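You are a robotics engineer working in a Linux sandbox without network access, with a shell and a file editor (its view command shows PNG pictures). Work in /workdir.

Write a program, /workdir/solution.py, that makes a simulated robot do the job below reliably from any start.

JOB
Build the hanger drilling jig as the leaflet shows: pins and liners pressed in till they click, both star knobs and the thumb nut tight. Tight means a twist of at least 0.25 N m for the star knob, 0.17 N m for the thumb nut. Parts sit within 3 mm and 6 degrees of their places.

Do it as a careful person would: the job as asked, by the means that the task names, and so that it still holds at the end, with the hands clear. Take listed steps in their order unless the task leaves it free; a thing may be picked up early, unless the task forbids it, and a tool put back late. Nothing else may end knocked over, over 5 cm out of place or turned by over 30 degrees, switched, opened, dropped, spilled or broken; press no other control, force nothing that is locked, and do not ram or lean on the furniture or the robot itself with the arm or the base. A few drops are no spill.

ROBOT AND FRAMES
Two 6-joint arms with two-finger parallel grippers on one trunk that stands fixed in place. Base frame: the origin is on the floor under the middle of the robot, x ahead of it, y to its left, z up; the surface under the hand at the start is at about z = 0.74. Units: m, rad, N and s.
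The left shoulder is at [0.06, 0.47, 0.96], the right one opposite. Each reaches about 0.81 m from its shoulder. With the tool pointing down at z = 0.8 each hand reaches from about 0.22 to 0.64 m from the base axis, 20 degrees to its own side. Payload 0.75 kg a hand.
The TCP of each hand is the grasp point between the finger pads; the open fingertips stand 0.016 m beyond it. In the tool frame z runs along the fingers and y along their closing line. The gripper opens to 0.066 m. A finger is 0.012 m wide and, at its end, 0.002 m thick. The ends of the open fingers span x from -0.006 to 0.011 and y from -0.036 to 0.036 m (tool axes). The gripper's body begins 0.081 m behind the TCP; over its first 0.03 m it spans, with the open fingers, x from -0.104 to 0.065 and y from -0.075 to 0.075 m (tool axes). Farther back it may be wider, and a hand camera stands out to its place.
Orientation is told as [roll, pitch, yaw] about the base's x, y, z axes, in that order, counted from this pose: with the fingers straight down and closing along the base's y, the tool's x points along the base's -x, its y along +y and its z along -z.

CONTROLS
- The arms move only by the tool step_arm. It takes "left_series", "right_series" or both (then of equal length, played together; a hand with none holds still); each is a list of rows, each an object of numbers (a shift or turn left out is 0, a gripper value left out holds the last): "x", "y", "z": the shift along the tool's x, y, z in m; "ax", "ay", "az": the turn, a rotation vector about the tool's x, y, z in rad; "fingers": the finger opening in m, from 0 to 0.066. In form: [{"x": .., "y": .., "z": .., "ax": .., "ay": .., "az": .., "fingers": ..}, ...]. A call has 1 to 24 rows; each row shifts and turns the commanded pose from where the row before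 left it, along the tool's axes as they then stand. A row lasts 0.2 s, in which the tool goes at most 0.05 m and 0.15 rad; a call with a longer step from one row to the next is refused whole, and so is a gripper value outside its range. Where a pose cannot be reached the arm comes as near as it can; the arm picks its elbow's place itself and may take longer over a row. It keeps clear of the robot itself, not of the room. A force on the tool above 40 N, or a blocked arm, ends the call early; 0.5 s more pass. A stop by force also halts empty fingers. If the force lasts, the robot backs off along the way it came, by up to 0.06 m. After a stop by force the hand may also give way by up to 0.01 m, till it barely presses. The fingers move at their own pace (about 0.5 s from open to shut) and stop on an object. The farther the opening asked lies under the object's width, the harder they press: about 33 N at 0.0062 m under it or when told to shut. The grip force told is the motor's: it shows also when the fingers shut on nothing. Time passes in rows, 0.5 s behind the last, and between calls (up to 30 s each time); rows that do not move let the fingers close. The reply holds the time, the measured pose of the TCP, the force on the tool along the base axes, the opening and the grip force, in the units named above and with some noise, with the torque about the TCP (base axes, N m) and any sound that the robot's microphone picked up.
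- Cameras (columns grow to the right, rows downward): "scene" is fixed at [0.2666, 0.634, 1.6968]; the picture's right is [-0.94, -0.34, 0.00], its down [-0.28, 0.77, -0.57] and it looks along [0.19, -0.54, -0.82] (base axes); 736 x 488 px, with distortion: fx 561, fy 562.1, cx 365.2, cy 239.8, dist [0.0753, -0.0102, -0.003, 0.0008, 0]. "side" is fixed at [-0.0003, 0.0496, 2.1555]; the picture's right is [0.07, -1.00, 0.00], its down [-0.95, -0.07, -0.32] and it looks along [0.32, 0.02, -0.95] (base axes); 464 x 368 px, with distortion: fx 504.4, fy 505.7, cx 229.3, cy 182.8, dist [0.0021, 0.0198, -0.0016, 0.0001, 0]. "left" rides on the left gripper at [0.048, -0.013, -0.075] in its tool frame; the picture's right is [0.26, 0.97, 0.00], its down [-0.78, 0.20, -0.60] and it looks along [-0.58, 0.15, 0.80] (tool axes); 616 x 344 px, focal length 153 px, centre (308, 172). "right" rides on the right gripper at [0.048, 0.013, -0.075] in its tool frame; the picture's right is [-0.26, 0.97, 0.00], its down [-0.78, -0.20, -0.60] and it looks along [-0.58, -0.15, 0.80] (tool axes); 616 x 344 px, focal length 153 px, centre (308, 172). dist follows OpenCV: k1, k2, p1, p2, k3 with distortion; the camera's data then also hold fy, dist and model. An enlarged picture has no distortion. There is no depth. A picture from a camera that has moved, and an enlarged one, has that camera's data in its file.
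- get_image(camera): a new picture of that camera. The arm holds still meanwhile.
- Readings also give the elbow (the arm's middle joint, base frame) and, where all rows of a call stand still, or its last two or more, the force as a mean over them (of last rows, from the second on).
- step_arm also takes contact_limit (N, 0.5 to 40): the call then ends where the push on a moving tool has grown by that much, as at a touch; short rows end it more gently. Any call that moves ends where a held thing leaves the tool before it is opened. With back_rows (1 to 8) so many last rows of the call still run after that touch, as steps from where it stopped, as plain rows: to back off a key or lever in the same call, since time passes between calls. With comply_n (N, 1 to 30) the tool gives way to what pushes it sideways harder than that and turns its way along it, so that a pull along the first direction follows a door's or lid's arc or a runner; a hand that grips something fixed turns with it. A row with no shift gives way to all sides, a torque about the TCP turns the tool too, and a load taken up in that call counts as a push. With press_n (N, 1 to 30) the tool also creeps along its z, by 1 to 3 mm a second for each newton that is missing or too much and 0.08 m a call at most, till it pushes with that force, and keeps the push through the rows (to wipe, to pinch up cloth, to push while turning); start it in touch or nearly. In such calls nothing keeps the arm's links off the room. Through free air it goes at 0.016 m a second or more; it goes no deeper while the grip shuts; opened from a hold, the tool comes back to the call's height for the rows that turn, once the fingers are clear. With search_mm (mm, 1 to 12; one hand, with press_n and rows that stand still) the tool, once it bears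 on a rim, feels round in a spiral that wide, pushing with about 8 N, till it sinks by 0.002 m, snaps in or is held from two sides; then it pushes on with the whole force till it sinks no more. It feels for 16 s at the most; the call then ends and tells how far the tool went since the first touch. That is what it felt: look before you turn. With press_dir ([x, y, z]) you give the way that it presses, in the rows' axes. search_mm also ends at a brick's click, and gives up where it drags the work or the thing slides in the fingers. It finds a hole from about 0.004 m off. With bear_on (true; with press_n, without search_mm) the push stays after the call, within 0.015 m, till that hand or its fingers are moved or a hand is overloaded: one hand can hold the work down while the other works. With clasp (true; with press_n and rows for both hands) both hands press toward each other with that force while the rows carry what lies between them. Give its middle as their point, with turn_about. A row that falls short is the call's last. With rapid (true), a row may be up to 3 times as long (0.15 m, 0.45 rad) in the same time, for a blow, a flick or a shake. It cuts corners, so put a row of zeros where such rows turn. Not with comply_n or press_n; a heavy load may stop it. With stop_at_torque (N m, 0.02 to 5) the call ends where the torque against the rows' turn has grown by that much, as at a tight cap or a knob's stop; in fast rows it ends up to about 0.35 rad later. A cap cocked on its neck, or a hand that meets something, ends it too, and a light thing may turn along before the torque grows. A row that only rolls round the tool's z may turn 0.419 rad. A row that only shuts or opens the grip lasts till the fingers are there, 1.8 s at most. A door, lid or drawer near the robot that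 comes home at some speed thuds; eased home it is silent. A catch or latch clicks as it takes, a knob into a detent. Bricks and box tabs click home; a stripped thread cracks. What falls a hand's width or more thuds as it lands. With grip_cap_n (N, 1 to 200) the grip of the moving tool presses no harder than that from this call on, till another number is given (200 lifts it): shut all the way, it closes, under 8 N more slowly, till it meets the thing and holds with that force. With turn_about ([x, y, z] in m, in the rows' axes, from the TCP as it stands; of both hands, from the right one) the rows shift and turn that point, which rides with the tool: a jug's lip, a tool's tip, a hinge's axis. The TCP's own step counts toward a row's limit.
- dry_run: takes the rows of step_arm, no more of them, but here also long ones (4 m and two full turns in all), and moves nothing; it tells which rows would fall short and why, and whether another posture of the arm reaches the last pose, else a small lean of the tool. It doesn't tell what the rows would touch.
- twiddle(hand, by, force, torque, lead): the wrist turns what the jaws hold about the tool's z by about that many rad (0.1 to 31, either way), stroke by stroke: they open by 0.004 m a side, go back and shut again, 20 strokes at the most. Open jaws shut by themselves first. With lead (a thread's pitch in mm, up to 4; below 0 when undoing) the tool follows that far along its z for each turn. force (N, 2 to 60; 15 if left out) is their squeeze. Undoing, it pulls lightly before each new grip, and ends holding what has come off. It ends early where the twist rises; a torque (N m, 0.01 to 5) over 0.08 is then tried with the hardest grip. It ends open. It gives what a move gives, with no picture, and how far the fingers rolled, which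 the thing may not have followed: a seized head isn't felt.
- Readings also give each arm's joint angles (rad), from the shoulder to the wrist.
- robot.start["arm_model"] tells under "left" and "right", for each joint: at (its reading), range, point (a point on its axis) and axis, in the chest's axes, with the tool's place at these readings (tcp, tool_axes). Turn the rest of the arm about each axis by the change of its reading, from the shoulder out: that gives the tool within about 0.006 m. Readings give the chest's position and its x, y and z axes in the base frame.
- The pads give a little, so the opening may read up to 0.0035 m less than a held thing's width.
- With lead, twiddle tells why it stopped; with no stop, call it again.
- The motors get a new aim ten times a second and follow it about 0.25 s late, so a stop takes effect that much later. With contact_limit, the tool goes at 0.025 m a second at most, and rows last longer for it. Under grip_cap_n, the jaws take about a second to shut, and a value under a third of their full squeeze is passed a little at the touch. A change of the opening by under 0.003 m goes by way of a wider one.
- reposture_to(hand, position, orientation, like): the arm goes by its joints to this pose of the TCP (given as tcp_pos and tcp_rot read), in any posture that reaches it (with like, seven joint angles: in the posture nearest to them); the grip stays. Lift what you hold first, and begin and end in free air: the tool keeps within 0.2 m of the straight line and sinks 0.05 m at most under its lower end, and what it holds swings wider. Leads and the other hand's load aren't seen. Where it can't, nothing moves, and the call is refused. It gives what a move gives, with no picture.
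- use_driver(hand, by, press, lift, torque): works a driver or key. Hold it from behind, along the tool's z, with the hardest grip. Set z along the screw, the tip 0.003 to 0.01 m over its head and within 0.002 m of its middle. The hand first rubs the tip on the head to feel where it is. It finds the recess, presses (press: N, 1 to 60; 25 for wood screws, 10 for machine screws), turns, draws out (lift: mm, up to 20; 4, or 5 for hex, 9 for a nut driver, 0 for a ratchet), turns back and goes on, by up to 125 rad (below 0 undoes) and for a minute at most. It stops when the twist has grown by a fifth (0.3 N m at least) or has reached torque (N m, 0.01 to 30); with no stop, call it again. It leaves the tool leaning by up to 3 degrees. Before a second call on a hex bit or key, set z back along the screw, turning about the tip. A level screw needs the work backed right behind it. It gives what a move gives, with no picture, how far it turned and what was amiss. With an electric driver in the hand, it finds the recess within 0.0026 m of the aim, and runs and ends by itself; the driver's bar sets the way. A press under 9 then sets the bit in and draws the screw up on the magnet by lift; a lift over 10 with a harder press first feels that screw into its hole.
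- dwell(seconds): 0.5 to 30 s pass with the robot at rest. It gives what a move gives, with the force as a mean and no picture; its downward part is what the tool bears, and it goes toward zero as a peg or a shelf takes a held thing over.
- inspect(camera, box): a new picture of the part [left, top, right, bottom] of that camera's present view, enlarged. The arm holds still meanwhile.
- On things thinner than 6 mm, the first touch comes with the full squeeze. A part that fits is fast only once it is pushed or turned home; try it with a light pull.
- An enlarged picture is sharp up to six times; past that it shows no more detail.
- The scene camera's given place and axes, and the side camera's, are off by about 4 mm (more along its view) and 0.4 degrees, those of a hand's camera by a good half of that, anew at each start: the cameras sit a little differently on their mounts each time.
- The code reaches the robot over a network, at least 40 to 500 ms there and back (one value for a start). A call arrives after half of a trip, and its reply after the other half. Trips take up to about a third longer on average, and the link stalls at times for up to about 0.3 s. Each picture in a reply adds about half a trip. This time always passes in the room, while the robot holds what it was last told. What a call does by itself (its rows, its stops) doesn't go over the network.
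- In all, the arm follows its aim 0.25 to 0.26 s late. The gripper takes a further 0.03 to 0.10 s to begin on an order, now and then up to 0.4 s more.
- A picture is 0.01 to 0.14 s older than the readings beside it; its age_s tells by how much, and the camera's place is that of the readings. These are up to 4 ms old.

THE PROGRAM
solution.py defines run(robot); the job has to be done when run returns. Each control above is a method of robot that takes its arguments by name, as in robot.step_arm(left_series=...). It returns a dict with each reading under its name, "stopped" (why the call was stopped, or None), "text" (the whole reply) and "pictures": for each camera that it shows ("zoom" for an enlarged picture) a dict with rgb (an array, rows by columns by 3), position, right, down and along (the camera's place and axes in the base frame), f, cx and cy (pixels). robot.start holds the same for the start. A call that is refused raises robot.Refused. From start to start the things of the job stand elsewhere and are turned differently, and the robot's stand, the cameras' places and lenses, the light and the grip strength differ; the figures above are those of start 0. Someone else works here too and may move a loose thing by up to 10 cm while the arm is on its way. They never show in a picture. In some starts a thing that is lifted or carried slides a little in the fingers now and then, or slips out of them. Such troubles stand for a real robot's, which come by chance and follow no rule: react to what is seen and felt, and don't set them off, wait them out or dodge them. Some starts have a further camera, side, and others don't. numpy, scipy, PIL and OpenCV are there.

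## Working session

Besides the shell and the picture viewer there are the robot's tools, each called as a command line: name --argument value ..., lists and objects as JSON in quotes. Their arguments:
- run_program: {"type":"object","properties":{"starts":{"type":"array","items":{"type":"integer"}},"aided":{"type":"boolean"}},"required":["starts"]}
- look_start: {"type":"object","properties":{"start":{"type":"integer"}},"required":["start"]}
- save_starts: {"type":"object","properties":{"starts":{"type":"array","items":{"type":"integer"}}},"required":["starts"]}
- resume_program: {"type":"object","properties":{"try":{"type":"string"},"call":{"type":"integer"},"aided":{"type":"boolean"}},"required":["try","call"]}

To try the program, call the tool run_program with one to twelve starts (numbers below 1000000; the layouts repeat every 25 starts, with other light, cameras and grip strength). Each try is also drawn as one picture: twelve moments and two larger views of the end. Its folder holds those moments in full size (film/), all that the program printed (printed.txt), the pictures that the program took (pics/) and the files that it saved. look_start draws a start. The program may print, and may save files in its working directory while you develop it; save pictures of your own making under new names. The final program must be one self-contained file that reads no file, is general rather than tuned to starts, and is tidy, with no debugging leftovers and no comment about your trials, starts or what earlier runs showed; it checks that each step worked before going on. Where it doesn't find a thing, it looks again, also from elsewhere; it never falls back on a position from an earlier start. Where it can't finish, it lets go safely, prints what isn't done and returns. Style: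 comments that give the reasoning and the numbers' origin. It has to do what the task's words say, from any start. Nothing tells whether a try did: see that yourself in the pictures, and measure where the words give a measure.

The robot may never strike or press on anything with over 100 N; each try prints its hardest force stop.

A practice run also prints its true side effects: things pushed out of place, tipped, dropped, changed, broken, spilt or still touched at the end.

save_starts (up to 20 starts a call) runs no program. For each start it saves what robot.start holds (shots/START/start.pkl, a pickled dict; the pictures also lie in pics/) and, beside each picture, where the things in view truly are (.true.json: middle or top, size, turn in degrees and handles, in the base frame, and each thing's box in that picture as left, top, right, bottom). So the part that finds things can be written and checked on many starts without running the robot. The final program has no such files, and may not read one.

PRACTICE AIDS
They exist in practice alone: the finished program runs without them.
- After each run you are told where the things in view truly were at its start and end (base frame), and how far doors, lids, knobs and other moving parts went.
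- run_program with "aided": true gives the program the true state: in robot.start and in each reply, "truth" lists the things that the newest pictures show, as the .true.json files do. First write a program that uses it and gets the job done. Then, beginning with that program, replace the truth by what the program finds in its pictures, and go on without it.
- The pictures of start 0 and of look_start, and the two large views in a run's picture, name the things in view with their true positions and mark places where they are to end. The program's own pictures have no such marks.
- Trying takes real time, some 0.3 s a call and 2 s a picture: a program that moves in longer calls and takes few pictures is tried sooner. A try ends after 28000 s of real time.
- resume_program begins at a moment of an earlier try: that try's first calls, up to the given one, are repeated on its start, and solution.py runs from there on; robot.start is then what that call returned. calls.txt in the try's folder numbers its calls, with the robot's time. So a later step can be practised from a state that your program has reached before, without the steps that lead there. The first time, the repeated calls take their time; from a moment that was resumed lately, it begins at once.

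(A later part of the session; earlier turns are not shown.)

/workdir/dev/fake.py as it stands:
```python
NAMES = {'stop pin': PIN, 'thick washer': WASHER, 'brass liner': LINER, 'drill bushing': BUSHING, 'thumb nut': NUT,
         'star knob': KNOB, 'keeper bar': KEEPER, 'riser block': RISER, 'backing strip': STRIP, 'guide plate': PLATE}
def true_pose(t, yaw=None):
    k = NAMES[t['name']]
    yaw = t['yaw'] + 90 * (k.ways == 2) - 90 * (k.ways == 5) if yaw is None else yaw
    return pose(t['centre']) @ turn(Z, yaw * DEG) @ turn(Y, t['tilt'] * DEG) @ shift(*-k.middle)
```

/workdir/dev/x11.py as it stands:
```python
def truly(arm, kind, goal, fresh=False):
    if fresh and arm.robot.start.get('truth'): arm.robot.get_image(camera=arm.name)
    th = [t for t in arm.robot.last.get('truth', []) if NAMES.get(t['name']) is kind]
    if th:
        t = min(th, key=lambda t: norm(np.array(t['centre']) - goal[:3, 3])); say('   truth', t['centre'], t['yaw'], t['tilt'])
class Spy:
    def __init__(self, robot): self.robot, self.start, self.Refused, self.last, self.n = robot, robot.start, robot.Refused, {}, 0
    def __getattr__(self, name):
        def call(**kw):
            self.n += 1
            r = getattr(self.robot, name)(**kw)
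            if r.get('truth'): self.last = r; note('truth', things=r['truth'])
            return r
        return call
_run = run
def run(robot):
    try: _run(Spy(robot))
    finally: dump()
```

```bash
cd /workdir; wc -l src/* dev/x14.py dev/x11.py dev/fake.py; cat src/k_job.py
```

```text
    87 src/a_geom.py
   155 src/b_shapes.py
   149 src/c_parts.py
   187 src/d_vision.py
   306 src/e_arm.py
    88 src/f_room.py
   117 src/g_setup.py
   130 src/h_plan.py
   208 src/i_fit.py
   207 src/j_find.py
   581 src/k_job.py
    36 dev/x14.py
    18 dev/x11.py
     6 dev/fake.py
  2275 total


# ---------------------------------------------------------------- keeping track of the things

def seated(kind, off):
    """Whether a part with this offset is down in its place. The shallow pockets are 2.6 mm deep."""
    return off[2] < (1.7 if kind in (RISER, KEEPER) else 3) * MM and norm(off[3:5]) < 4 * DEG


class Bench:
    """The arms, and what they know of the things on the table."""

    def __init__(self, robot):
        self.robot, self.arms = robot, [Arm(robot, name) for name in ('left', 'right')]
        self.out = None  # the arm that is over the table
        self.fixtures, self.parts, self.step = [], [], STEPS[0]
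        self.overview, self.explained, self.clutter = None, Relief(), Relief()

    def set_up(self):
        for arm in self.arms:
            arm.swing(parked(arm))
        base = Part(BASE, find_base(self.robot))
        self.fixtures.append(base)
        self.explained.add(base.skin)
        views = []
        for arm in self.arms:
            self.use(arm)
            near, far = calibrate(arm, base.T, self.relief()), survey(arm, self.relief())
            arm.tone = table_tone(far)
            views += [paint(view, arm.tone) for view in near + far]
            note('survey', arm=arm.name, errors=arm.errors, base=base.T, views=[pack(v) for v in far], cal=[pack(v) for v in near])  #DBG
        self.take_stock(views)
        self.find()

    def take_stock(self, views):
        self.overview = Volume(views)
        self.clutter = self.overview.clutter(self.explained)
        racks = candidates(views, self.overview, RACK, 'upright', False, self.standing(), self.around)
        score, rack = max(racks, key=lambda found: found[0], default=(0, None))
        if score > 0.5:
            self.admit(rack)
        self.search(views, self.overview, 0.65)

    def use(self, arm):
        """Only one arm is over the table at a time."""
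        if self.out not in (None, arm):
            travel(self.out, parked(self.out), self.relief())
        self.out = arm

    # -- what stands where

    def standing(self, *but):
        relief = Relief()
        for thing in self.fixtures + self.parts:
            if thing not in but and not thing.lost and all(arm.part is not thing for arm in self.arms):
                relief.add(thing.skin)
        return relief

    def relief(self, *but):
        return Relief(np.maximum(self.standing(*but).heights, self.clutter.heights))

    def around(self, point, *but):
        """The shapes that may block the sight of something at the point."""
        return [(p.kind.shape, p.T) for p in self.fixtures + self.parts
                if p not in but and not p.lost and norm(p.middle - point) < p.kind.radius + 0.12]

    def loose(self, kind=None):
        return [p for p in self.parts if not p.place and not p.lost and kind in (None, p.kind)]

    def holder(self, place):
        return next(p for p in self.fixtures + self.parts if p.kind is place.holder)

    def goal(self, place):
        holder = self.holder(place)
        if holder.kind is BASE or holder.place:
            return holder.T @ place.T
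        return self.goal(next(other for other in PLACES if other.kind is holder.kind)) @ place.T

    def spots(self, relief):
        """Roomy spots on the table, mostly where both arms reach well."""
        floor = self.overview.floor
        free = self.overview.ground & (relief.heights[relief.cells(floor)] < TABLE + MM)
        room = cv2.distanceTransform(np.uint8(free), cv2.DIST_L2, 3).ravel() * Volume.STEP
        points = floor.reshape(-1, 3)
        worth = (np.minimum(room, 0.05) + 0.03 - 0.15 * norm(points - [0.37, 0, TABLE], axis=1)) * (room > 0.025)
        return points[peaks(worth, points, 50 * MM, 16)]

    # -- finding the parts

    def missing(self, kind):
        return sum(place.kind is kind for place in PLACES) - sum(part.kind is kind for part in self.parts)

    def vacant(self, part):
        return not any(overlap(part, other) for other in self.fixtures + self.parts)

    def admit(self, thing):
        sunk = TABLE - apply(thing.T, thing.kind.shape.points)[:, 2].min()
        thing.T = shift(z=sunk * (sunk > -1.5 * MM)) @ thing.T
        (self.parts if thing.kind in KINDS else self.fixtures).append(thing)
        self.explained.add(thing.skin)
        self.clutter = self.overview.clutter(self.explained)
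        note('admit', kind=thing.kind.name, T=thing.T)  #DBG
        # One that has gone astray on its way in may well have come to its place.
        for place in self.step:
            if place.kind is thing.kind and all(part.place is not place for part in self.parts):
                off = min((gap(thing.T @ twin, self.goal(place)) for twin in thing.kind.twins), key=lambda off: norm(off[3:]))
                if norm(off[:2]) > 2.5 * MM or norm(off[3:5]) > 10 * DEG:
                    continue
                if thing.kind in (*PRESSED, *SCREWED):
                    thing.place = place if off[2] < place.depth + (1.5 if thing.kind in SCREWED else -3) * MM else None
                elif seated(thing.kind, off) and (abs(off[5]) < 4 * DEG or not thing.kind.ways):
                    thing.T, thing.place, thing.home = nudge(self.goal(place), off * [1, 1, 0, 0, 0, 1]), place, True

    def look_round(self, point, radius=None):
        """Pictures from the arm that is out if the point is not far over on the other side."""
        arm = max(self.arms, key=lambda arm: arm.side * point[1] + 0.1 * (arm is self.out))
        self.use(arm)
        return [paint(view, arm.tone) for view in look_round(arm, point, radius, self.relief())]

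    def identify(self, suspect):
        """Looks closely at what was taken for a part; gives the missing part that fits there, if one does."""
        middle, floor = suspect.middle, suspect.skin[:, 2].min()
        views, others = self.look_round(middle, suspect.kind.radius + 25 * MM), self.around(middle)
        if not views:
            return None
        for view in views:
            view.explain(others)
        foot, sigma = (shift(*middle[:2], TABLE), LEVEL) if floor < TABLE + 2 * MM else (shift(*middle[:2], floor), FREE)
        # A free fit scores a little better than it deserves.
        leans = [pose(middle - apply(T, suspect.kind.middle)) @ T for T in postures(suspect.kind, suspect.kind.leans)]
        rivals = [close_fit(views, suspect.kind, guesses, FREE, others) for guesses in ([suspect.T], leans)]
        rivals = [(score - 0.08, part) for score, part in rivals]
        rivals += [close_fit(views, kind, [foot @ T for T in postures(kind, [rest])], sigma, others)
                   for kind in KINDS if kind.colour == suspect.kind.colour and (self.missing(kind) or self.loose(kind))
                   for rest in kind.rests]
        score, part = max((rival for rival in rivals if self.vacant(rival[1])), key=lambda rival: rival[0], default=(0, None))
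        note('identify', kind=suspect.kind.name, T=suspect.T, views=[pack(v) for v in views], rivals=[(s, p.kind.name, p.T) for s, p in rivals])  #DBG
        say('identify', suspect.kind.name[-6:], np.rint(middle * 1e3), *['%s %.1f:%.2f' % (p.kind.name[-6:], p.T[2, 2], s) for s, p in sorted(rivals[2:] + [r for r in rivals[:2] if r[0] >= score], key=lambda r: -r[0])[:2]])  #DBG
        # Seen so, true parts score 0.55 and more, and anything else 0.45 at the most.
        return part if score > 0.5 and self.missing(part.kind) else None

    def search(self, views, volume, sure=1):
        """Adds the missing parts that these views show. Only one that stands plainly on the table and
        scores over sure is taken without a close look; a liner and the thumb nut are too alike for that."""
        doubtful, checked = [], []

        def sift(found, least, sure):
            for score, part in sorted(found, key=lambda found: -found[0]):
                if (score > least and self.missing(part.kind) and self.vacant(part) and len(checked) < 25
                        and all(norm(part.middle - other) > 10 * MM for other in checked)):
                    if score < sure or part.kind in (LINER, NUT):
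                        checked.append(part.middle)
                        part = self.identify(part)
                    if part:
                        self.admit(part)

        for kinds, rest, raised in STAGES:
            if not any(map(self.missing, kinds)):
                continue
            for view in views:
                view.explain([(thing.kind.shape, thing.T) for thing in self.fixtures + self.parts])
            standing = self.standing()
            found = [each for kind in kinds if self.missing(kind)
                     for each in candidates(views, volume, kind, rest, raised, standing, self.around)]
            sift(found, 0.5, sure if rest == 'upright' and not raised else 1)
            doubtful += found
        sift(doubtful, 0.37, 1)

    def displaced(self, views):
        """The loose parts that these views do not show where they were: one that falls knocks others about."""
        seen = [(part, best_views(views, part.middle, 4)) for part in self.loose()]
        return [part for part, best in seen if len(best) > 1
                and close_fit(best, part.kind, [part.T], LEVEL, self.around(part.middle, part))[0] < 0.55]

    def find(self):
        """Looks for the parts that are lost or missing: round where they were, then over the whole table."""
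        def seek(views):
            gone = self.displaced(views)
            say('displaced', [(p.kind.name, np.rint(p.middle * 1e3)) for p in gone])  #DBG
            doubted.extend(gone)
            self.parts = [part for part in self.parts if part not in gone]
            self.search(views, Volume(views, ground))

        ground, doubted = self.overview.ground, []
        if not any(map(self.missing, KINDS)):
            # All parts have been seen apart from the clutter, so there is none to be found in it.
            ground = ground & (self.clutter.headroom(self.overview.floor[:, :, None], 0) > -MM)
        lost = [part for part in self.parts if part.lost]
        self.parts = [part for part in self.parts if not part.lost]
        for part in lost:
            views = self.look_round(np.r_[part.middle[:2], TABLE + 20 * MM])
            note('local', views=[pack(v) for v in views], kind=part.kind.name, T=part.T)  #DBG
            seek(views)
        for aside in ((0, 0, 0), (0.03, -0.08, -0.02)):
            if any(map(self.missing, KINDS)):
                views = []
                for arm in sorted(self.arms, key=lambda arm: arm is not self.out):
                    self.use(arm)
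                    views += [paint(view, arm.tone) for view in survey(arm, self.relief(), aside)]
                views += self.look_round(self.fixtures[0].middle)
                note('resurvey', views=[pack(v) for v in views])  #DBG
                seek(views)
        for part in doubted:
            if self.missing(part.kind):  # then it is just hidden
                self.parts.append(part)
        if names := [kind.name for kind in KINDS if self.missing(kind)]:
            raise Stuck('not found: ' + ', '.join(names))


# ---------------------------------------------------------------- the job

MOST_TRIES = 25


class Job(Bench):
    def __init__(self, robot):
        super().__init__(robot)
        self.mishaps, self.dice = 0, np.random.default_rng(0)

    def sight_goal(self, view, place, part, T):
        """Where the place is by this picture, which shows the part at T."""
        holder = self.holder(place)
        others = self.around(T[:3, 3], holder, part) + [(part.kind.shape, T)]
        fit = Fit([view], holder.kind.shape, holder.T, spread(0.7, 0.7, 0.7, 0.15, 0.15, 0.25), others, (8, 4))
        say('  holder', mmdeg(gap(fit.T @ place.T, holder.T @ place.T)), '%.2f' % fit.score, fit.count)  #DBG
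        return (fit.T if fit.score > 0.5 else holder.T) @ place.T

    # -- carrying

    def close_in(self, arm, tool, opening):
        """Lines the open fingers up just over the part, and lowers them round it."""
        above = clear_over(tool, bulk(arm, opening), self.relief(), 10 * MM)
        arm.play([{'fingers': opening}] + arm.rows(arm.line(above, 12 * MM)))
        arm.settle(above, 2 * MM)
        if not arm.lower(shift(z=MM) @ tool):
            raise Mishap('the fingers came down on something')
        arm.settle(tool, 1.5 * MM)

    def pick(self, part, move):
        """Takes the part, unless a close look shows it too far from where the move was planned for."""
        arm, kind = move.arm, part.kind
        self.use(arm)
        opening = min(move.width + SLACK, FULL_OPENING)
        travel(arm, arm.joints(clear_over(move.tool, bulk(arm, opening), self.relief(), 35 * MM)), self.relief())
        view = arm.look(part.middle, kind.radius + 15 * MM)
        fit = locate([view], kind.shape, [part.T], spread(5, 5, 0.4, 0.15, 0.15, 5), 12 * MM, 2 * MM, self.around(part.middle, part))
        say('pick', kind.name, arm.name, 'lean', round(np.arcsin(-move.tool[2, 0]) / DEG), 'q', arm.q, 'seen', mmdeg(gap(fit.T, part.T)), '%.2f' % fit.score)  #DBG
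        note('pick', kind=kind.name, view=pack(view), T=fit.T, was=part.T)  #DBG
        if fit.score < 0.4:
            part.lost = True
            raise Mishap(f'the {kind.name} is not where it was')
        moved = np.abs(apply(fit.T, kind.core) - apply(part.T, kind.core)).max()
        tool, part.T = fit.T @ inv(part.T) @ move.tool, fit.T
        planned, now = hand_cost(arm, np.array([move.tool, shift(z=1.5 * MM) @ tool]), move.width - np.array([0, 2 * MM]),
                                 self.relief(part), HOVER)
        if moved > 1.5 * MM and now > planned + CARRY:
            return False
        self.close_in(arm, tool, opening)
        arm.grip(0)
        say('  gripped', round(arm.opening / MM, 1), arm.reply[arm.name + '_grip_force'], 'off', mmdeg(gap(arm.hand, tool)))  #DBG
        # The pads give up to 3.5 mm. It is no harm if they have met a collar first.
        if not any(-4.5 < arm.opening / MM - width < 3 for _, width, _ in kind.grips):
            part.lost = True
            arm.grip(opening)
            raise Mishap(f'the fingers missed the {kind.name}')
        # The fingers centre the part between them; along them it stays where it was.
        x, _, z = (inv(arm.hand) @ tool)[:3, 3]
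        arm.part, arm.held = part, shift(x, 0, z) @ inv(tool) @ part.T
        arm.glide(clear_over(arm.hand, bulk(arm), self.relief(), 30 * MM), 15 * MM)
        return True

    def look_at_held(self, arm):
        """Finds out how the part sits in the fingers by now.

        One picture tells little about distance, so a slide is believed only if it fits clearly better.
< truncated lines 292-304 >
...      was, axes = hand @ arm.held, hand[:3, [0, 2, 1]]
        fit = Fit([view], kind.shape, was, spread(0.8, 0.7, 0.5, 0.7, 1, 1.2), axes=axes)
        swivels = [hand @ pose(PAD) @ turn(Y, a * DEG) @ pose(-PAD) @ arm.held for a in range(-24, 25, 6)]
        if kind is PLATE:  # its round stud can also roll between the pads
            swivels += [was @ turn(Z, a * DEG) for a in range(-18, 19, 3)]
        slid = locate([view], kind.shape, swivels, spread(3, 3, 0.7, 2, 2.5, 5), 10 * MM, 1.25 * MM, most=4, axes=axes)
        say('  held', mmdeg(gap(inv(hand) @ fit.T, arm.held)), '%.2f' % fit.score, fit.count, 'or', mmdeg(gap(inv(hand) @ slid.T, arm.held)), '%.2f' % slid.score, 'opening', round(arm.opening / MM, 1))  #DBG
        note('held', kind=kind.name, view=pack(view), T=fit.T, slid=slid.T, was=was)  #DBG
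        arm.held = inv(hand) @ (slid if slid.score > 0.45 and slid.support > 1.25 * fit.support else fit).T
        return view

    def bring(self, arm, target, height, turning=0):
        """Carries the part over the target, turned the way that suits the arm best, and looks at it there."""
        kind, relief = arm.part.kind, self.relief()
        twins = kind.fine_twins
        # It does no harm if the fingertips land a little before the part does.
        costs = lambda twins: hand_cost(arm, shift(z=3 * MM) @ target @ twins @ inv(arm.held), np.full(len(twins), arm.opening), relief, height, turning)
        cost = costs(twins)
        for _ in range(3):
            say('  place cost %.1f' % cost.min())  #DBG
            if not np.isfinite(cost.min()):
                break
            best = cost.argmin()
            travel(arm, arm.joints(arm.tool(target @ twins[best], height)), relief)
            view = self.look_at_held(arm)
            cost = costs(twins)
            if cost[best] < cost.min() + 3:
                return twins[best], view
        raise Mishap(f'the {kind.name} sits badly in the fingers')

    def let_go(self, arm, width=0, back=0):
        """Takes the push off, opens the fingers, draws them back from under any collar and rises clear."""
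        opening, start = min(max(arm.opening, width) + 1.5 * MM + SLACK, FULL_OPENING), arm.hand @ shift(z=-back)
        way = between(arm.hand, start, 6 * MM) if back else []
        way += between(start, clear_over(start, bulk(arm, opening), self.relief(), 35 * MM - back), 15 * MM)
        arm.play(arm.rows([arm.aim(arm.q, 0 * arm.q)] * 2) + [{'fingers': float(opening)}] + arm.rows(arm.aims(way, arm.q)))

    def lay_down(self, arm, target):
        part, topples = arm.part, arm.part.kind.topples(target)
        target = target @ self.bring(arm, target, 10 * MM)[0]
        arm.glide(arm.tool(target, -MM), 5 * MM)
        show(arm, target, 'laid')  #DBG
        part.T, arm.part = shift(*arm.off(target)[:2]) @ target, None
        self.let_go(arm, back=22 * MM)
        if topples:
            part.lost = True
            self.find()

    def get_rid(self, arm):
        """Lays the held part down wherever the hand can."""
        kind, relief = arm.part.kind, self.relief()
        stops = free_poses(kind, kind.rests, relief, self.spots(relief))
        stops = (stops[:, None] @ kind.twins).reshape(-1, 4, 4)
        # If it has slid far up the fingers, it has to be let go a little over the table.
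        for height in np.array([1.5, 5, 10, 20]) * MM:
            cost = hand_cost(arm, shift(z=height) @ stops @ inv(arm.held), np.full(len(stops), arm.opening), relief, HOVER)
            if np.isfinite(cost).any():
                break
        else:
            raise Stuck(f'no room was found to lay the {kind.name} down')
        target = stops[(cost + 4 * (stops[:, 2, 2] < 0.9) + 2 * self.dice.random(len(cost))).argmin()]
        travel(arm, arm.joints(arm.tool(target, height + 15 * MM)), relief)
        arm.lower(arm.tool(target, height - 2.5 * MM))
        arm.part.T, arm.part.lost, arm.part = target, True, None
        self.let_go(arm, back=22 * MM)

    # -- installing

    def install(self, arm, place):
        part, kind = arm.part, place.kind
        twin, view = self.bring(arm, self.goal(place), place.depth + 8 * MM, STROKE * (kind in SCREWED))
        misses = []
        for each in self.arms:
            each.clicked = False
        for attempt in range(3):
            goal = self.sight_goal(view, place, part, arm.hand_at(view.q) @ arm.held) @ twin
            tool = arm.tool(goal)
            if kind in SCREWED:
                room = turning_room(arm, kind, tool, goal[:3, 3], self.relief())
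                say('  room', np.array(room) / DEG)  #DBG
                if start_thread(arm, goal, place.depth, room):
                    break
            elif enter(arm, goal, place.depth, misses) and drive_home(arm, goal, place.depth, 1 + attempt / 4):
                break
            arm.glide(shift(z=place.depth + 8 * MM - arm.off(goal)[2]) @ arm.hand, 8 * MM)
            view = self.look_at_held(arm)
        else:
            raise Mishap(f'the {kind.name} would not go in')
        part.T, part.place, arm.part = self.goal(place), place, None
        if kind in SCREWED:
            self.tighten(arm, part, tool, goal[:3, 3], place.depth, room)
        else:
            self.let_go(arm)
            self.check(arm, part, kind not in PRESSED or arm.clicked)

    def tighten(self, arm, part, tool, point, rise, room):
        try:
            tight = run_down(arm, part.kind, tool, point, rise, room)
        finally:
            self.let_go(arm, part.kind.grips[0][1] * MM)
        self.check(arm, part, tight)

    def finish(self, part):
        """Presses or screws home a part that stands in its place."""
        kind, relief = part.kind, self.relief(part)
        if kind in PRESSED:
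            cost, tool, arm = min(((*tamping(arm, part, relief), arm) for arm in self.arms), key=lambda t: t[0] + 2 * (t[2] is not self.out))
        else:
            costs, tools = grasp_costs(self.arms, kind, self.goal(part.place), relief, HOVER, STROKE)
            best = np.unravel_index((costs + self.dice.random(costs.shape)).argmin(), costs.shape)
            cost, tool, arm = costs[best], tools[best], self.arms[best[0]]
        if not np.isfinite(cost):
            raise Stuck(f'no way was found to get at the {kind.name}')
        self.use(arm)
        travel(arm, arm.joints(shift(z=HOVER) @ tool), self.relief())
        off = self.look_at_placed(arm, part)
        tool, rise = shift(*off[:2]) @ tool, np.clip(off[2], 0, part.place.depth)
        if kind in PRESSED:
            tamp(arm, kind, tool)
            part.tamped += 1
            # One that bears the whole push again and again without a click is home already, if it looks so.
            self.check(arm, part, any(each.clicked for each in self.arms) or part.tamped > 2)
        else:
            point = shift(*off[:2]) @ self.goal(part.place)
            tool = about(tool, point[:3, 3], wrap(off[5], STROKE / 2) * (kind is KNOB))
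            self.close_in(arm, shift(z=rise) @ tool, kind.grips[0][1] * MM + 13 * MM)
            self.tighten(arm, part, tool, point[:3, 3], rise, turning_room(arm, kind, tool, point[:3, 3], relief))

    def look_at_placed(self, arm, part):
        """Looks where the part has come to rest; gives its offset from its place."""
        kind, place = part.kind, part.place
        view = arm.look(part.middle, max(kind.radius + 10 * MM, 50 * MM))
        T = self.sight_goal(view, place, part, part.T)
        starts = [shift(z=height * MM) @ T @ turn(Z, a * DEG) for height in (0, 2.6, 5.5, 9)
                  for a in (range(0, 72, 12) if kind is KNOB else [0])]
        fit = locate([view], kind.shape, starts, spread(0.5, 0.5, 2, 1, 1, 5 if kind is KNOB else 1), 0, MM,
                     self.around(part.middle, part), most=6)
        say('  CHECK', mmdeg(gap(fit.T, T)), '%.2f' % fit.score, fit.count)  #DBG
        note('check', kind=kind.name, view=pack(view), T=fit.T, was=T)  #DBG
        truly(arm, kind, T)  #DBG
        if fit.score < 0.3:
            part.place, part.lost = None, True
            raise Mishap(f'the {kind.name} is not seen in its place')
        part.T = fit.T
        return gap(fit.T, T)

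    def check(self, arm, part, fast):
        """The part is home if it is fast, as far as that was felt or heard, and is seen to be down."""
        kind, off = part.kind, self.look_at_placed(arm, part)
        part.home = fast and seated(kind, off)
        if part.home:
            # The plate has some play on its studs, and the later parts go by the plate.
            part.T = nudge(self.goal(part.place), off * [1, 1, 0, 0, 0, 1] * (kind is PLATE))
        elif kind not in (*PRESSED, *SCREWED):
            part.place = None
            raise Mishap(f'the {kind.name} is not down in its place')

    # -- the order of work

    def strain(self, part, place, relief):
        """The least cost of taking the part, plus that of putting it in its place, by any grasps."""
        cost = grasp_costs(self.arms, part.kind, part.T, relief)[0].min()
        return cost + (placing_costs(self.arms, part.kind, self.goal(place), place.depth, relief).min() if place else 0)

    def in_the_way(self, part, place):
        """A loose part that lies on this one, or on the base once that is to be covered, or that hems the hand in."""
        under = Relief()
        under.add(part.skin)
        if place and place.kind in LARGE:
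            under.add(self.holder(place).skin)
        ends = [part.middle, self.goal(place)[:3, 3]] if place else [part.middle]
        others = sorted((p for p in self.loose() if p is not part), key=lambda p: min(norm(p.middle - end) for end in ends))
        for other in others:
            if under.heights[under.cells(other.middle)] > TABLE and other.skin[:, 2].min() > TABLE + 2 * MM + (part.skin[:, 2].min() - TABLE):
                return other
        strain = self.strain(part, place, self.relief(part))
        if strain > CARRY and self.strain(part, place, self.relief(part, *others[:5])) < strain - CARRY:
            return min(others[:5], key=lambda other: self.strain(part, place, self.relief(part, other)))

    def next_move(self, part, place, depth=2):
        """On the way to bringing the part to the place, or aside: the part to move next, the move, and
        the place if that move brings it there."""
        if depth and (other := self.in_the_way(part, place)):
            if found := self.next_move(other, place if other.kind is part.kind else None, depth - 1):
                return found
        handicap = np.array([[2 * (arm is not self.out)] for arm in self.arms])
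        # After a mishap the costs are shaken, so that the same grasp is not tried again and again.
        handicap = handicap + 2 * self.mishaps * self.dice.random((2, len(grasps(part.kind)[0])))
        relief = self.relief(part)
        move = plan(self.arms, part, place and (self.goal(place), place.depth), relief, self.spots(relief), handicap)
        return move and (part, move, place if move.last else None)

    def carry(self, part, move, place):
        say('MOVE', part.kind.name, move.arm.name, 'cost %.1f' % move.cost, '' if place else np.rint(move.target[:3, 3] * 1e3))  #DBG
        try:
            if not self.pick(part, move):
                return
            if place:
                self.install(move.arm, place)
            else:
                self.lay_down(move.arm, move.target)
        except Mishap:
            part.lost = not part.place and move.arm.part is not part
            raise

    def make_way(self):
        """Lays a part aside that the jig would wall in before its turn has come; tells whether there was one."""
        built = self.relief(*self.parts)
        for step in STEPS:
            for part in self.loose(step[0].kind):
                later = self.strain(part, None, built)
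                if later > 8 and later > self.strain(part, None, self.relief(*self.parts)) + 3 and (found := self.next_move(part, None)):
                    self.carry(*found)
                    return True
            for place in step:
                built.add(apply(self.goal(place), place.kind.skin))
        return False

    def work(self):
        """Does the next thing that the step needs; tells whether there was any."""
        places = self.open(self.step)
        for part in self.parts:
            if part.place and not part.home:
                self.finish(part)
                return True
        if not places:
            return False
        parts = sorted(self.loose(places[0].kind), key=lambda p: p.middle[1])
        # Of two, the left one goes to the left place.
        for k in (-1, 0)[:len(places)]:
            if found := self.next_move(parts[k], places[k]):
                self.carry(*found)
                return True
        raise Stuck(f'no way was found to bring the {places[0].kind.name} to its place')

    def rise(self, arm):
        if not arm.part:
            arm.grip(min(arm.opening + 4 * MM, FULL_OPENING))
        arm.glide(clear_over(arm.hand, bulk(arm), self.relief(), 15 * MM * (arm.hand[2, 3] < 0.88)))

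    def recover(self):
        """Leaves the hand empty and clear of things, and finds what has gone astray."""
        self.rise(self.out)
        if self.out.part:
            self.get_rid(self.out)
        self.find()

    def persist(self, task):
        """Calls the task till it has nothing left to do."""
        self.mishaps, troubled = 0, False
        for _ in range(MOST_TRIES):
            try:
                if troubled:
                    self.recover()
                troubled = False
                if not task():
                    return
            except Mishap as mishap:
                print(f'Trying again: {mishap}.')
                say('MISHAP', mishap)  #DBG
                troubled, self.mishaps = True, self.mishaps + 1
        raise Stuck('too many tries')

    def build(self):
        self.persist(self.make_way)
        for self.step in STEPS:
            self.persist(self.work)

    def open(self, places):
        return [place for place in places if not any(p.place is place and p.home for p in self.parts)]

    def wind_up(self):
        """Takes the hand that is out clear of the work, without anything in it."""
        arm = self.out
        for _ in range(3 if arm else 0):
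            try:
                self.rise(arm)
                if arm.part:
                    self.get_rid(arm)
                return travel(arm, parked(arm), self.relief())
            except (Mishap, Stuck) as trouble:
                print(f'While clearing away: {trouble}.')


def run(robot):
    job = Job(robot)
    try:
        job.set_up()
        job.build()
    except (Mishap, Stuck) as trouble:
        print(f'Giving up: {trouble}.')
    job.wind_up()
    undone = [place.kind.name for place in job.open(PLACES)]
    print('Not done: ' + ', '.join(undone) + '.' if undone else 'The jig is built.')
```

```bash
cd /workdir; cat src/i_fit.py; cat dev/x14.py
```

```text
# ---------------------------------------------------------------- putting the held part in

def next_guess(misses):
    """Where a hole most likely is, given the offsets at which the part has stood on its rim.

    It is mostly within 1 mm of where it is thought to be, and takes the part from about 1.2 mm off.
    """
    steps = np.arange(-4, 4.1, 0.25) * MM
    offsets = grid(steps, steps)
    belief = sum(share * np.exp(-(offsets ** 2).sum(-1) / (2 * sigma ** 2)) / sigma ** 2
                 for share, sigma in ((0.7, 0.9 * MM), (0.3, 2 * MM)))
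    for miss in misses:
        belief *= 1 - 0.7 * np.exp(-(norm(offsets - miss, axis=-1) / (1.3 * MM)) ** 4)
    return offsets.reshape(-1, 2)[gaussian_filter(belief, 3).argmax()]


def enter(arm, goal, depth, misses):
    """Pecks at the hole or the stud till the part goes on; tells whether it did.

    The arm is too soft to slide a part along a rim, so it lifts between tries.
    """
    for _ in range(4):
        guess = shift(*next_guess(misses)) @ goal
        arm.glide(arm.tool(guess, depth + 3 * MM), 6 * MM)
        arm.settle(arm.tool(guess, depth + 3 * MM), MM, 3)
        above = arm.off(goal)
        arm.glide(arm.tool(guess, depth - 8 * MM), 2.4 * MM)
        show(arm, goal, 'peck %s from %s' % (next_guess(misses) / MM, above[:3] / MM))  #DBG
        # On the rim the hand reads up to 2 mm too low; a pin meets its catch after about 4 mm.
        if arm.off(goal)[2] < depth - (2.6 if arm.part.kind is PIN else 4) * MM:
            return True
        if len(misses) < 6: truly(arm, arm.part.kind, goal, 1)  #DBG
        misses += [above[:2], (above + arm.off(goal))[:2] / 2]
    return False


def jiggle(arm, goal, strength):
    """Bears down lightly while pushing and twisting the part to and fro: once in its pocket, it stays."""
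    aims = []
    for a in np.linspace(0, 2 * np.pi, 17)[1:]:
        q = arm.joints(arm.tool(nudge(goal, spread(0, 0, 0, 0, 0, 1.5 * strength * np.sin(3 * a)))), arm.q)
        aims.append(arm.aim(q, 0 * q, (3 * strength * np.sin(2 * a), 1.5 * strength * np.sin(a), -4)))
    arm.play(arm.rows(aims))
    show(arm, goal, 'jiggled')  #DBG


def wriggle(arm, goal, height):
    """Comes down past a snag at that height, pushing the part round in a circle with 4 N and twisting it."""
    arm.glide(arm.tool(goal, height + 3 * MM), 4 * MM)
    heading = arm.joints(arm.tool(goal), arm.q) - arm.joints(arm.tool(goal, 10 * MM), arm.q)
    aims = []
    for a, sunk in np.linspace((0, -MM), (2 * np.pi, 5 * MM), 17)[1:]:
        q = arm.joints(arm.tool(nudge(goal, spread(0, 0, 0, 0, 0, np.sin(3 * a))), height - sunk), arm.q)
        aims.append(arm.aim(q, heading, (4 * np.sin(2 * a), 4 * np.cos(2 * a), 0)))
    arm.play(arm.rows(aims + [arm.aim(q, heading)] * 2))
    show(arm, goal, 'wriggled')  #DBG


def press(arm, tool, forces):
    """Pushes down towards the tool's pose with each force (N) in turn, till the part clicks."""
    q = arm.joints(tool, arm.q)
    heading = q - arm.joints(shift(z=10 * MM) @ tool, q)
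    for force in forces:
        if not arm.clicked:
            arm.play(arm.rows([arm.aim(q, heading, (0, 0, -force))] * 2))
            say('    F%d' % force, mmdeg(gap(arm.hand, tool)), 'F', arm.force, 'M', arm.torque * 10)  #DBG


def drive_home(arm, goal, depth, strength):
    """Brings a part that has entered down to its seat; tells whether it may be let go."""
    kind = arm.part.kind
    # The base's studs have a shoulder where their thread ends, 17.5 mm from the top.
    snag = depth - 17.5 * MM if kind in (RISER, PLATE) else 0
    for _ in range(3):
        if snag:
            wriggle(arm, goal, snag)
        arm.lower(arm.tool(goal, -1.5 * MM))
        show(arm, goal, 'down')  #DBG
        snag = arm.off(goal)[2]
        # A pin that stays higher has not entered, but swivelled between the pads.
        if snag < 7 * MM or kind is PIN:
            break
    if snag > 7 * MM:
        return False
    if kind in PRESSED:
        # The catch gives at 12 to 15 N; at about 18 N the part would slide in the pads.
        press(arm, arm.tool(goal), (9, 13, 16))
        return arm.off(goal)[2] < 7 * MM
    # The pockets of the risers and the keeper are 2.6 mm deep: too little to tell by the readings.
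    if kind in (RISER, KEEPER) or kind is STRIP and snag > MM:
        jiggle(arm, goal, strength)
    if arm.off(goal)[2] > 2 * MM:
        jiggle(arm, goal, 1.4 * strength)
    return arm.off(goal)[2] < 3.5 * MM


TAMPING = {PIN: 3 * MM, LINER: 18 * MM}  # the fingertips stand on a pin's middle, and on both sides of a liner's bore


def tamping(arm, part, relief):
    """The least cost of standing the fingertips on a pin or a liner, and the tool's pose for it."""
    top = apply(part.T, 2 * part.kind.middle)
    tools = np.array([pose(top) @ leaning(yaw * DEG, lean * DEG) @ shift(-10.5 * MM * (lean > 0), 0, -16 * MM)
                      for yaw in range(0, 360, 15) for lean in range(-40, 50, 5)])
    cost = hand_cost(arm, shift(z=-4 * MM) @ tools, np.full(len(tools), TAMPING[part.kind] - SLACK), relief, 30 * MM)
    return cost.min(), tools[cost.argmin()]


def tamp(arm, kind, tool):
    """Pushes a pin or a liner that stands in its hole home with the fingertips."""
    arm.play([{'fingers': TAMPING[kind]}] + arm.rows(arm.line(shift(z=3 * MM) @ tool, 8 * MM)))
    arm.settle(shift(z=3 * MM) @ tool)
    arm.glide(shift(z=-2 * MM) @ tool, 2 * MM)
    press(arm, shift(z=-4 * MM) @ tool, (9, 14, 19, 24))
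    arm.play(arm.rows([arm.aim(arm.q, 0 * arm.q)] * 2 + arm.line(shift(z=40 * MM) @ tool, 12 * MM)))


WRIST_FRICTION = 0.16  # N m; turning a free part reads 0.08 to 0.2


def about(T, point, angle):
    """T turned about the upright through the point; an array of angles gives an array of poses."""
    return pose(point) @ turn(Z, angle) @ pose(-point) @ T


def turning_room(arm, kind, tool, point, relief):
    """The least and the greatest angle by which the open hand can turn about the upright through the point."""
    angles = np.arange(-8, 9) * STROKE / 4
    fine = hand_cost(arm, about(tool, point, angles), np.full(17, kind.grips[0][1] * MM + 3 * MM), relief, 0) < 14
    return [sign * STROKE / 4 * np.argmin(np.r_[side, False]) for sign, side in ((-1, fine[7::-1]), (1, fine[9:]))]


def arc(arm, tool, point, angle, step, push=(0, 0, 0)):
    """Rows that swing the hand round the upright through the point, to that angle from the tool's pose."""
    now = gap(arm.hand, tool)[5]
    # The last rows are shorter, or the arm would overshoot upwards by a centimetre.
    shares = np.cumsum([1] * int(abs(angle - now) / step) + [0.65, 0.35])
    angles = now + (angle - now) * shares / shares[-1]
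    return arm.rows(arm.aims(about(tool, point, angles), arm.q, push), rapid=step > 0.15)


def start_thread(arm, goal, depth, room):
    """Sets the part on its stud and turns it; a light pull tells whether the thread has taken it."""
    arm.glide(arm.tool(goal, depth + 3 * MM), 6 * MM)
    arm.settle(arm.tool(goal, depth + 3 * MM), 0.8 * MM, 4)
    arm.glide(arm.tool(goal, depth - 2 * MM), 2 * MM)
    show(arm, goal, 'set')  #DBG
    arm.play(arc(arm, arm.tool(goal, depth), goal[:3, 3], room[0], 0.13, (0, 0, -2)))
    show(arm, goal, 'turned')  #DBG
    low = arm.hand
    arm.glide(shift(z=5 * MM) @ low, 2 * MM)
    show(arm, goal, 'pulled')  #DBG
    return arm.hand[2, 3] - low[2, 3] < 2 * MM


def twist(arm, tool, point, end, wanted):
    """Turns on by 4 degrees at a time and reads the twist at rest; gives the most that was read."""
    most = 0
    for angle in np.arange(gap(arm.hand, tool)[5], end - 10 * DEG, -4 * DEG)[1:9]:
        arm.play(arm.rows(arm.aims(about(tool, point, np.array([angle + 2 * DEG, angle])), arm.q)))
        most = max(most, arm.torque[2] - WRIST_FRICTION)
        say('    twist', mmdeg(gap(arm.hand, about(tool, point, angle))), 'M', arm.torque * 10, 'w %.1f' % (arm.opening / MM))  #DBG
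        if most > wanted:
            break
    return most


def run_down(arm, kind, tool, point, rise, room):
    """Screws down a part that is still rise over its seat; tells whether it ended tight.

    tool is the grip on the seated part. The base is too far off for the fingers to stand upright
    over the studs, so instead of twiddling, the whole hand swings round the stud, leaning.
    """
    pitch, tight, squeeze = SCREWED[kind]
    width, (end, start) = kind.grips[0][1] * MM, room
    tool = shift(*(point - apply(tool, PAD))[:2]) @ tool
    trim, angle = 0, gap(arm.hand, tool)[5]
    while rise > -3 * pitch:
        grip = shift(z=max(rise, 0) + trim) @ tool
        # Fast strokes would stop late, so they end well before the seat and grip lightly.
        fast = rise > pitch * (1 + min(start - end, 3 * STROKE) / (2 * np.pi))
        # Going back by whole tenths of a turn, the pads meet a lobe and a hollow of the star knob
        # again. Anywhere else their squeeze alone would twist it by up to 0.6 N m.
        begin = angle + min(start - angle + 5 * DEG, (3 if fast else 2) * STROKE + DEG) // (STROKE / 2) * STROKE / 2
        arm.play([{'fingers': width + 13 * MM}] + arc(arm, grip, point, begin, 0.4)
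                 + [{'fingers': width - squeeze if fast else 0.0}], rapid=True)
        say('    back', mmdeg(gap(arm.hand, about(grip, point, begin))), 'F', arm.force, 'M', arm.torque * 10, 'w %.1f' % (arm.opening / MM), 'trim %.1f' % (trim / MM))  #DBG
        if abs(arm.opening - width) > 4 * MM:
            return False
        sunk = grip[2, 3] - arm.hand[2, 3]
        arm.play(arc(arm, grip, point, end, 0.4 if fast else 0.12), rapid=bool(fast), stop_at_torque=tight)
        say('    fore', mmdeg(gap(arm.hand, about(grip, point, gap(arm.hand, tool)[5]))), 'F', arm.force, 'M', arm.torque * 10, 'w %.1f' % (arm.opening / MM), 'turned %d rise %.1f' % ((begin - gap(arm.hand, tool)[5]) / DEG, rise / MM))  #DBG
        trim = np.clip((trim + sunk) / 2, -4 * MM, 6 * MM)
        if arm.stopped and fast and kind is KNOB:
            return False
        # A stop also comes of a push from the side, and the hand falls back after it: the twist has to be measured.
        if arm.stopped or not fast and arm.torque[2] > WRIST_FRICTION + tight / 2:
            if fast:
                arm.grip(0)
            most = twist(arm, grip, point, end, 1.6 * tight)
            truly(arm, kind, tool, 1)  #DBG
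            if most > 1.2 * tight:
                return True
        angle = gap(arm.hand, tool)[5]
        rise -= pitch * max(begin - angle, STROKE / 4) / (2 * np.pi)
    return False
def rub_x(arm, goal, depth, radius, force, under, turns, yaw):
    poses = [arm.tool(nudge(goal, spread(r * np.cos(a), r * np.sin(a), 0, 0, 0, yaw * np.sin(1.7 * a))), depth - under * MM)
             for r, a in np.linspace((0.3 * radius, 0), (radius, turns * 2 * np.pi), 8 * turns)]
    arm.play(arm.rows(arm.aims(poses, arm.q, (0, 0, -force))))
    show(arm, goal, 'rubbed')
VARIANTS = [(3, 4, 1, 3, 1.5), (4.5, 4, 1, 3, 2), (3, 2, 2, 3, 1.5), (3.5, 3, 2, 5, 2)]
class Rubber(Job):
    def install(self, arm, place):
        kind, depth, rng = place.kind, place.depth, np.random.default_rng(int(CLOCK[0]))
        if kind in (PIN, RISER, PLATE) and place not in self.done and (kind is not RISER or not any(p.kind is RISER for p in self.done)):
            self.done.append(place)
            twin, view = self.bring(arm, self.goal(place), depth + 8 * MM)
            isin = lambda g: arm.off(g)[2] < depth - (2.6 if kind is PIN else 4) * MM
            for k in range(24 if kind is PLATE else 12):
                if k % 3 == 0:
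                    view = self.look_at_held(arm)
                    goal = self.sight_goal(view, place, arm.part, arm.hand_at(view.q) @ arm.held) @ twin
                e = rng.normal(0, 1, 6) * spread(1.3, 1.3, 0, 0, 0, 0.5); g = nudge(goal, e); v = k % 4
                arm.glide(arm.tool(g, depth + 3 * MM), 6 * MM); arm.settle(arm.tool(g, depth + 3 * MM), MM, 2)
                arm.glide(arm.tool(g, depth - 8 * MM), 2.4 * MM)
                res = 'peck'
                if not isin(g):
                    show(arm, goal, 'miss')
                    r, f, u, n, y = VARIANTS[v]
                    rub_x(arm, g, depth, r, f, u, n, y * (kind is PLATE)); z = arm.off(g)[2] - depth
                    arm.glide(arm.tool(g, depth - 8 * MM), 2.4 * MM)
                    res = ('rub' if isin(g) else 'none') + ' z %.1f' % (z / MM)
                say('TRIAL', kind.name.split()[-1], v, res, mmdeg(e)[[0, 1, 5]], mmdeg(arm.off(goal)))
                arm.glide(shift(z=depth + 8 * MM - arm.off(goal)[2]) @ arm.hand, 8 * MM)
        super().install(arm, place)
    def build(self):
        self.done = []
        self.persist(self.make_way)
        for self.step in STEPS[:4]:
            self.persist(self.work)
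Job = Rubber
```

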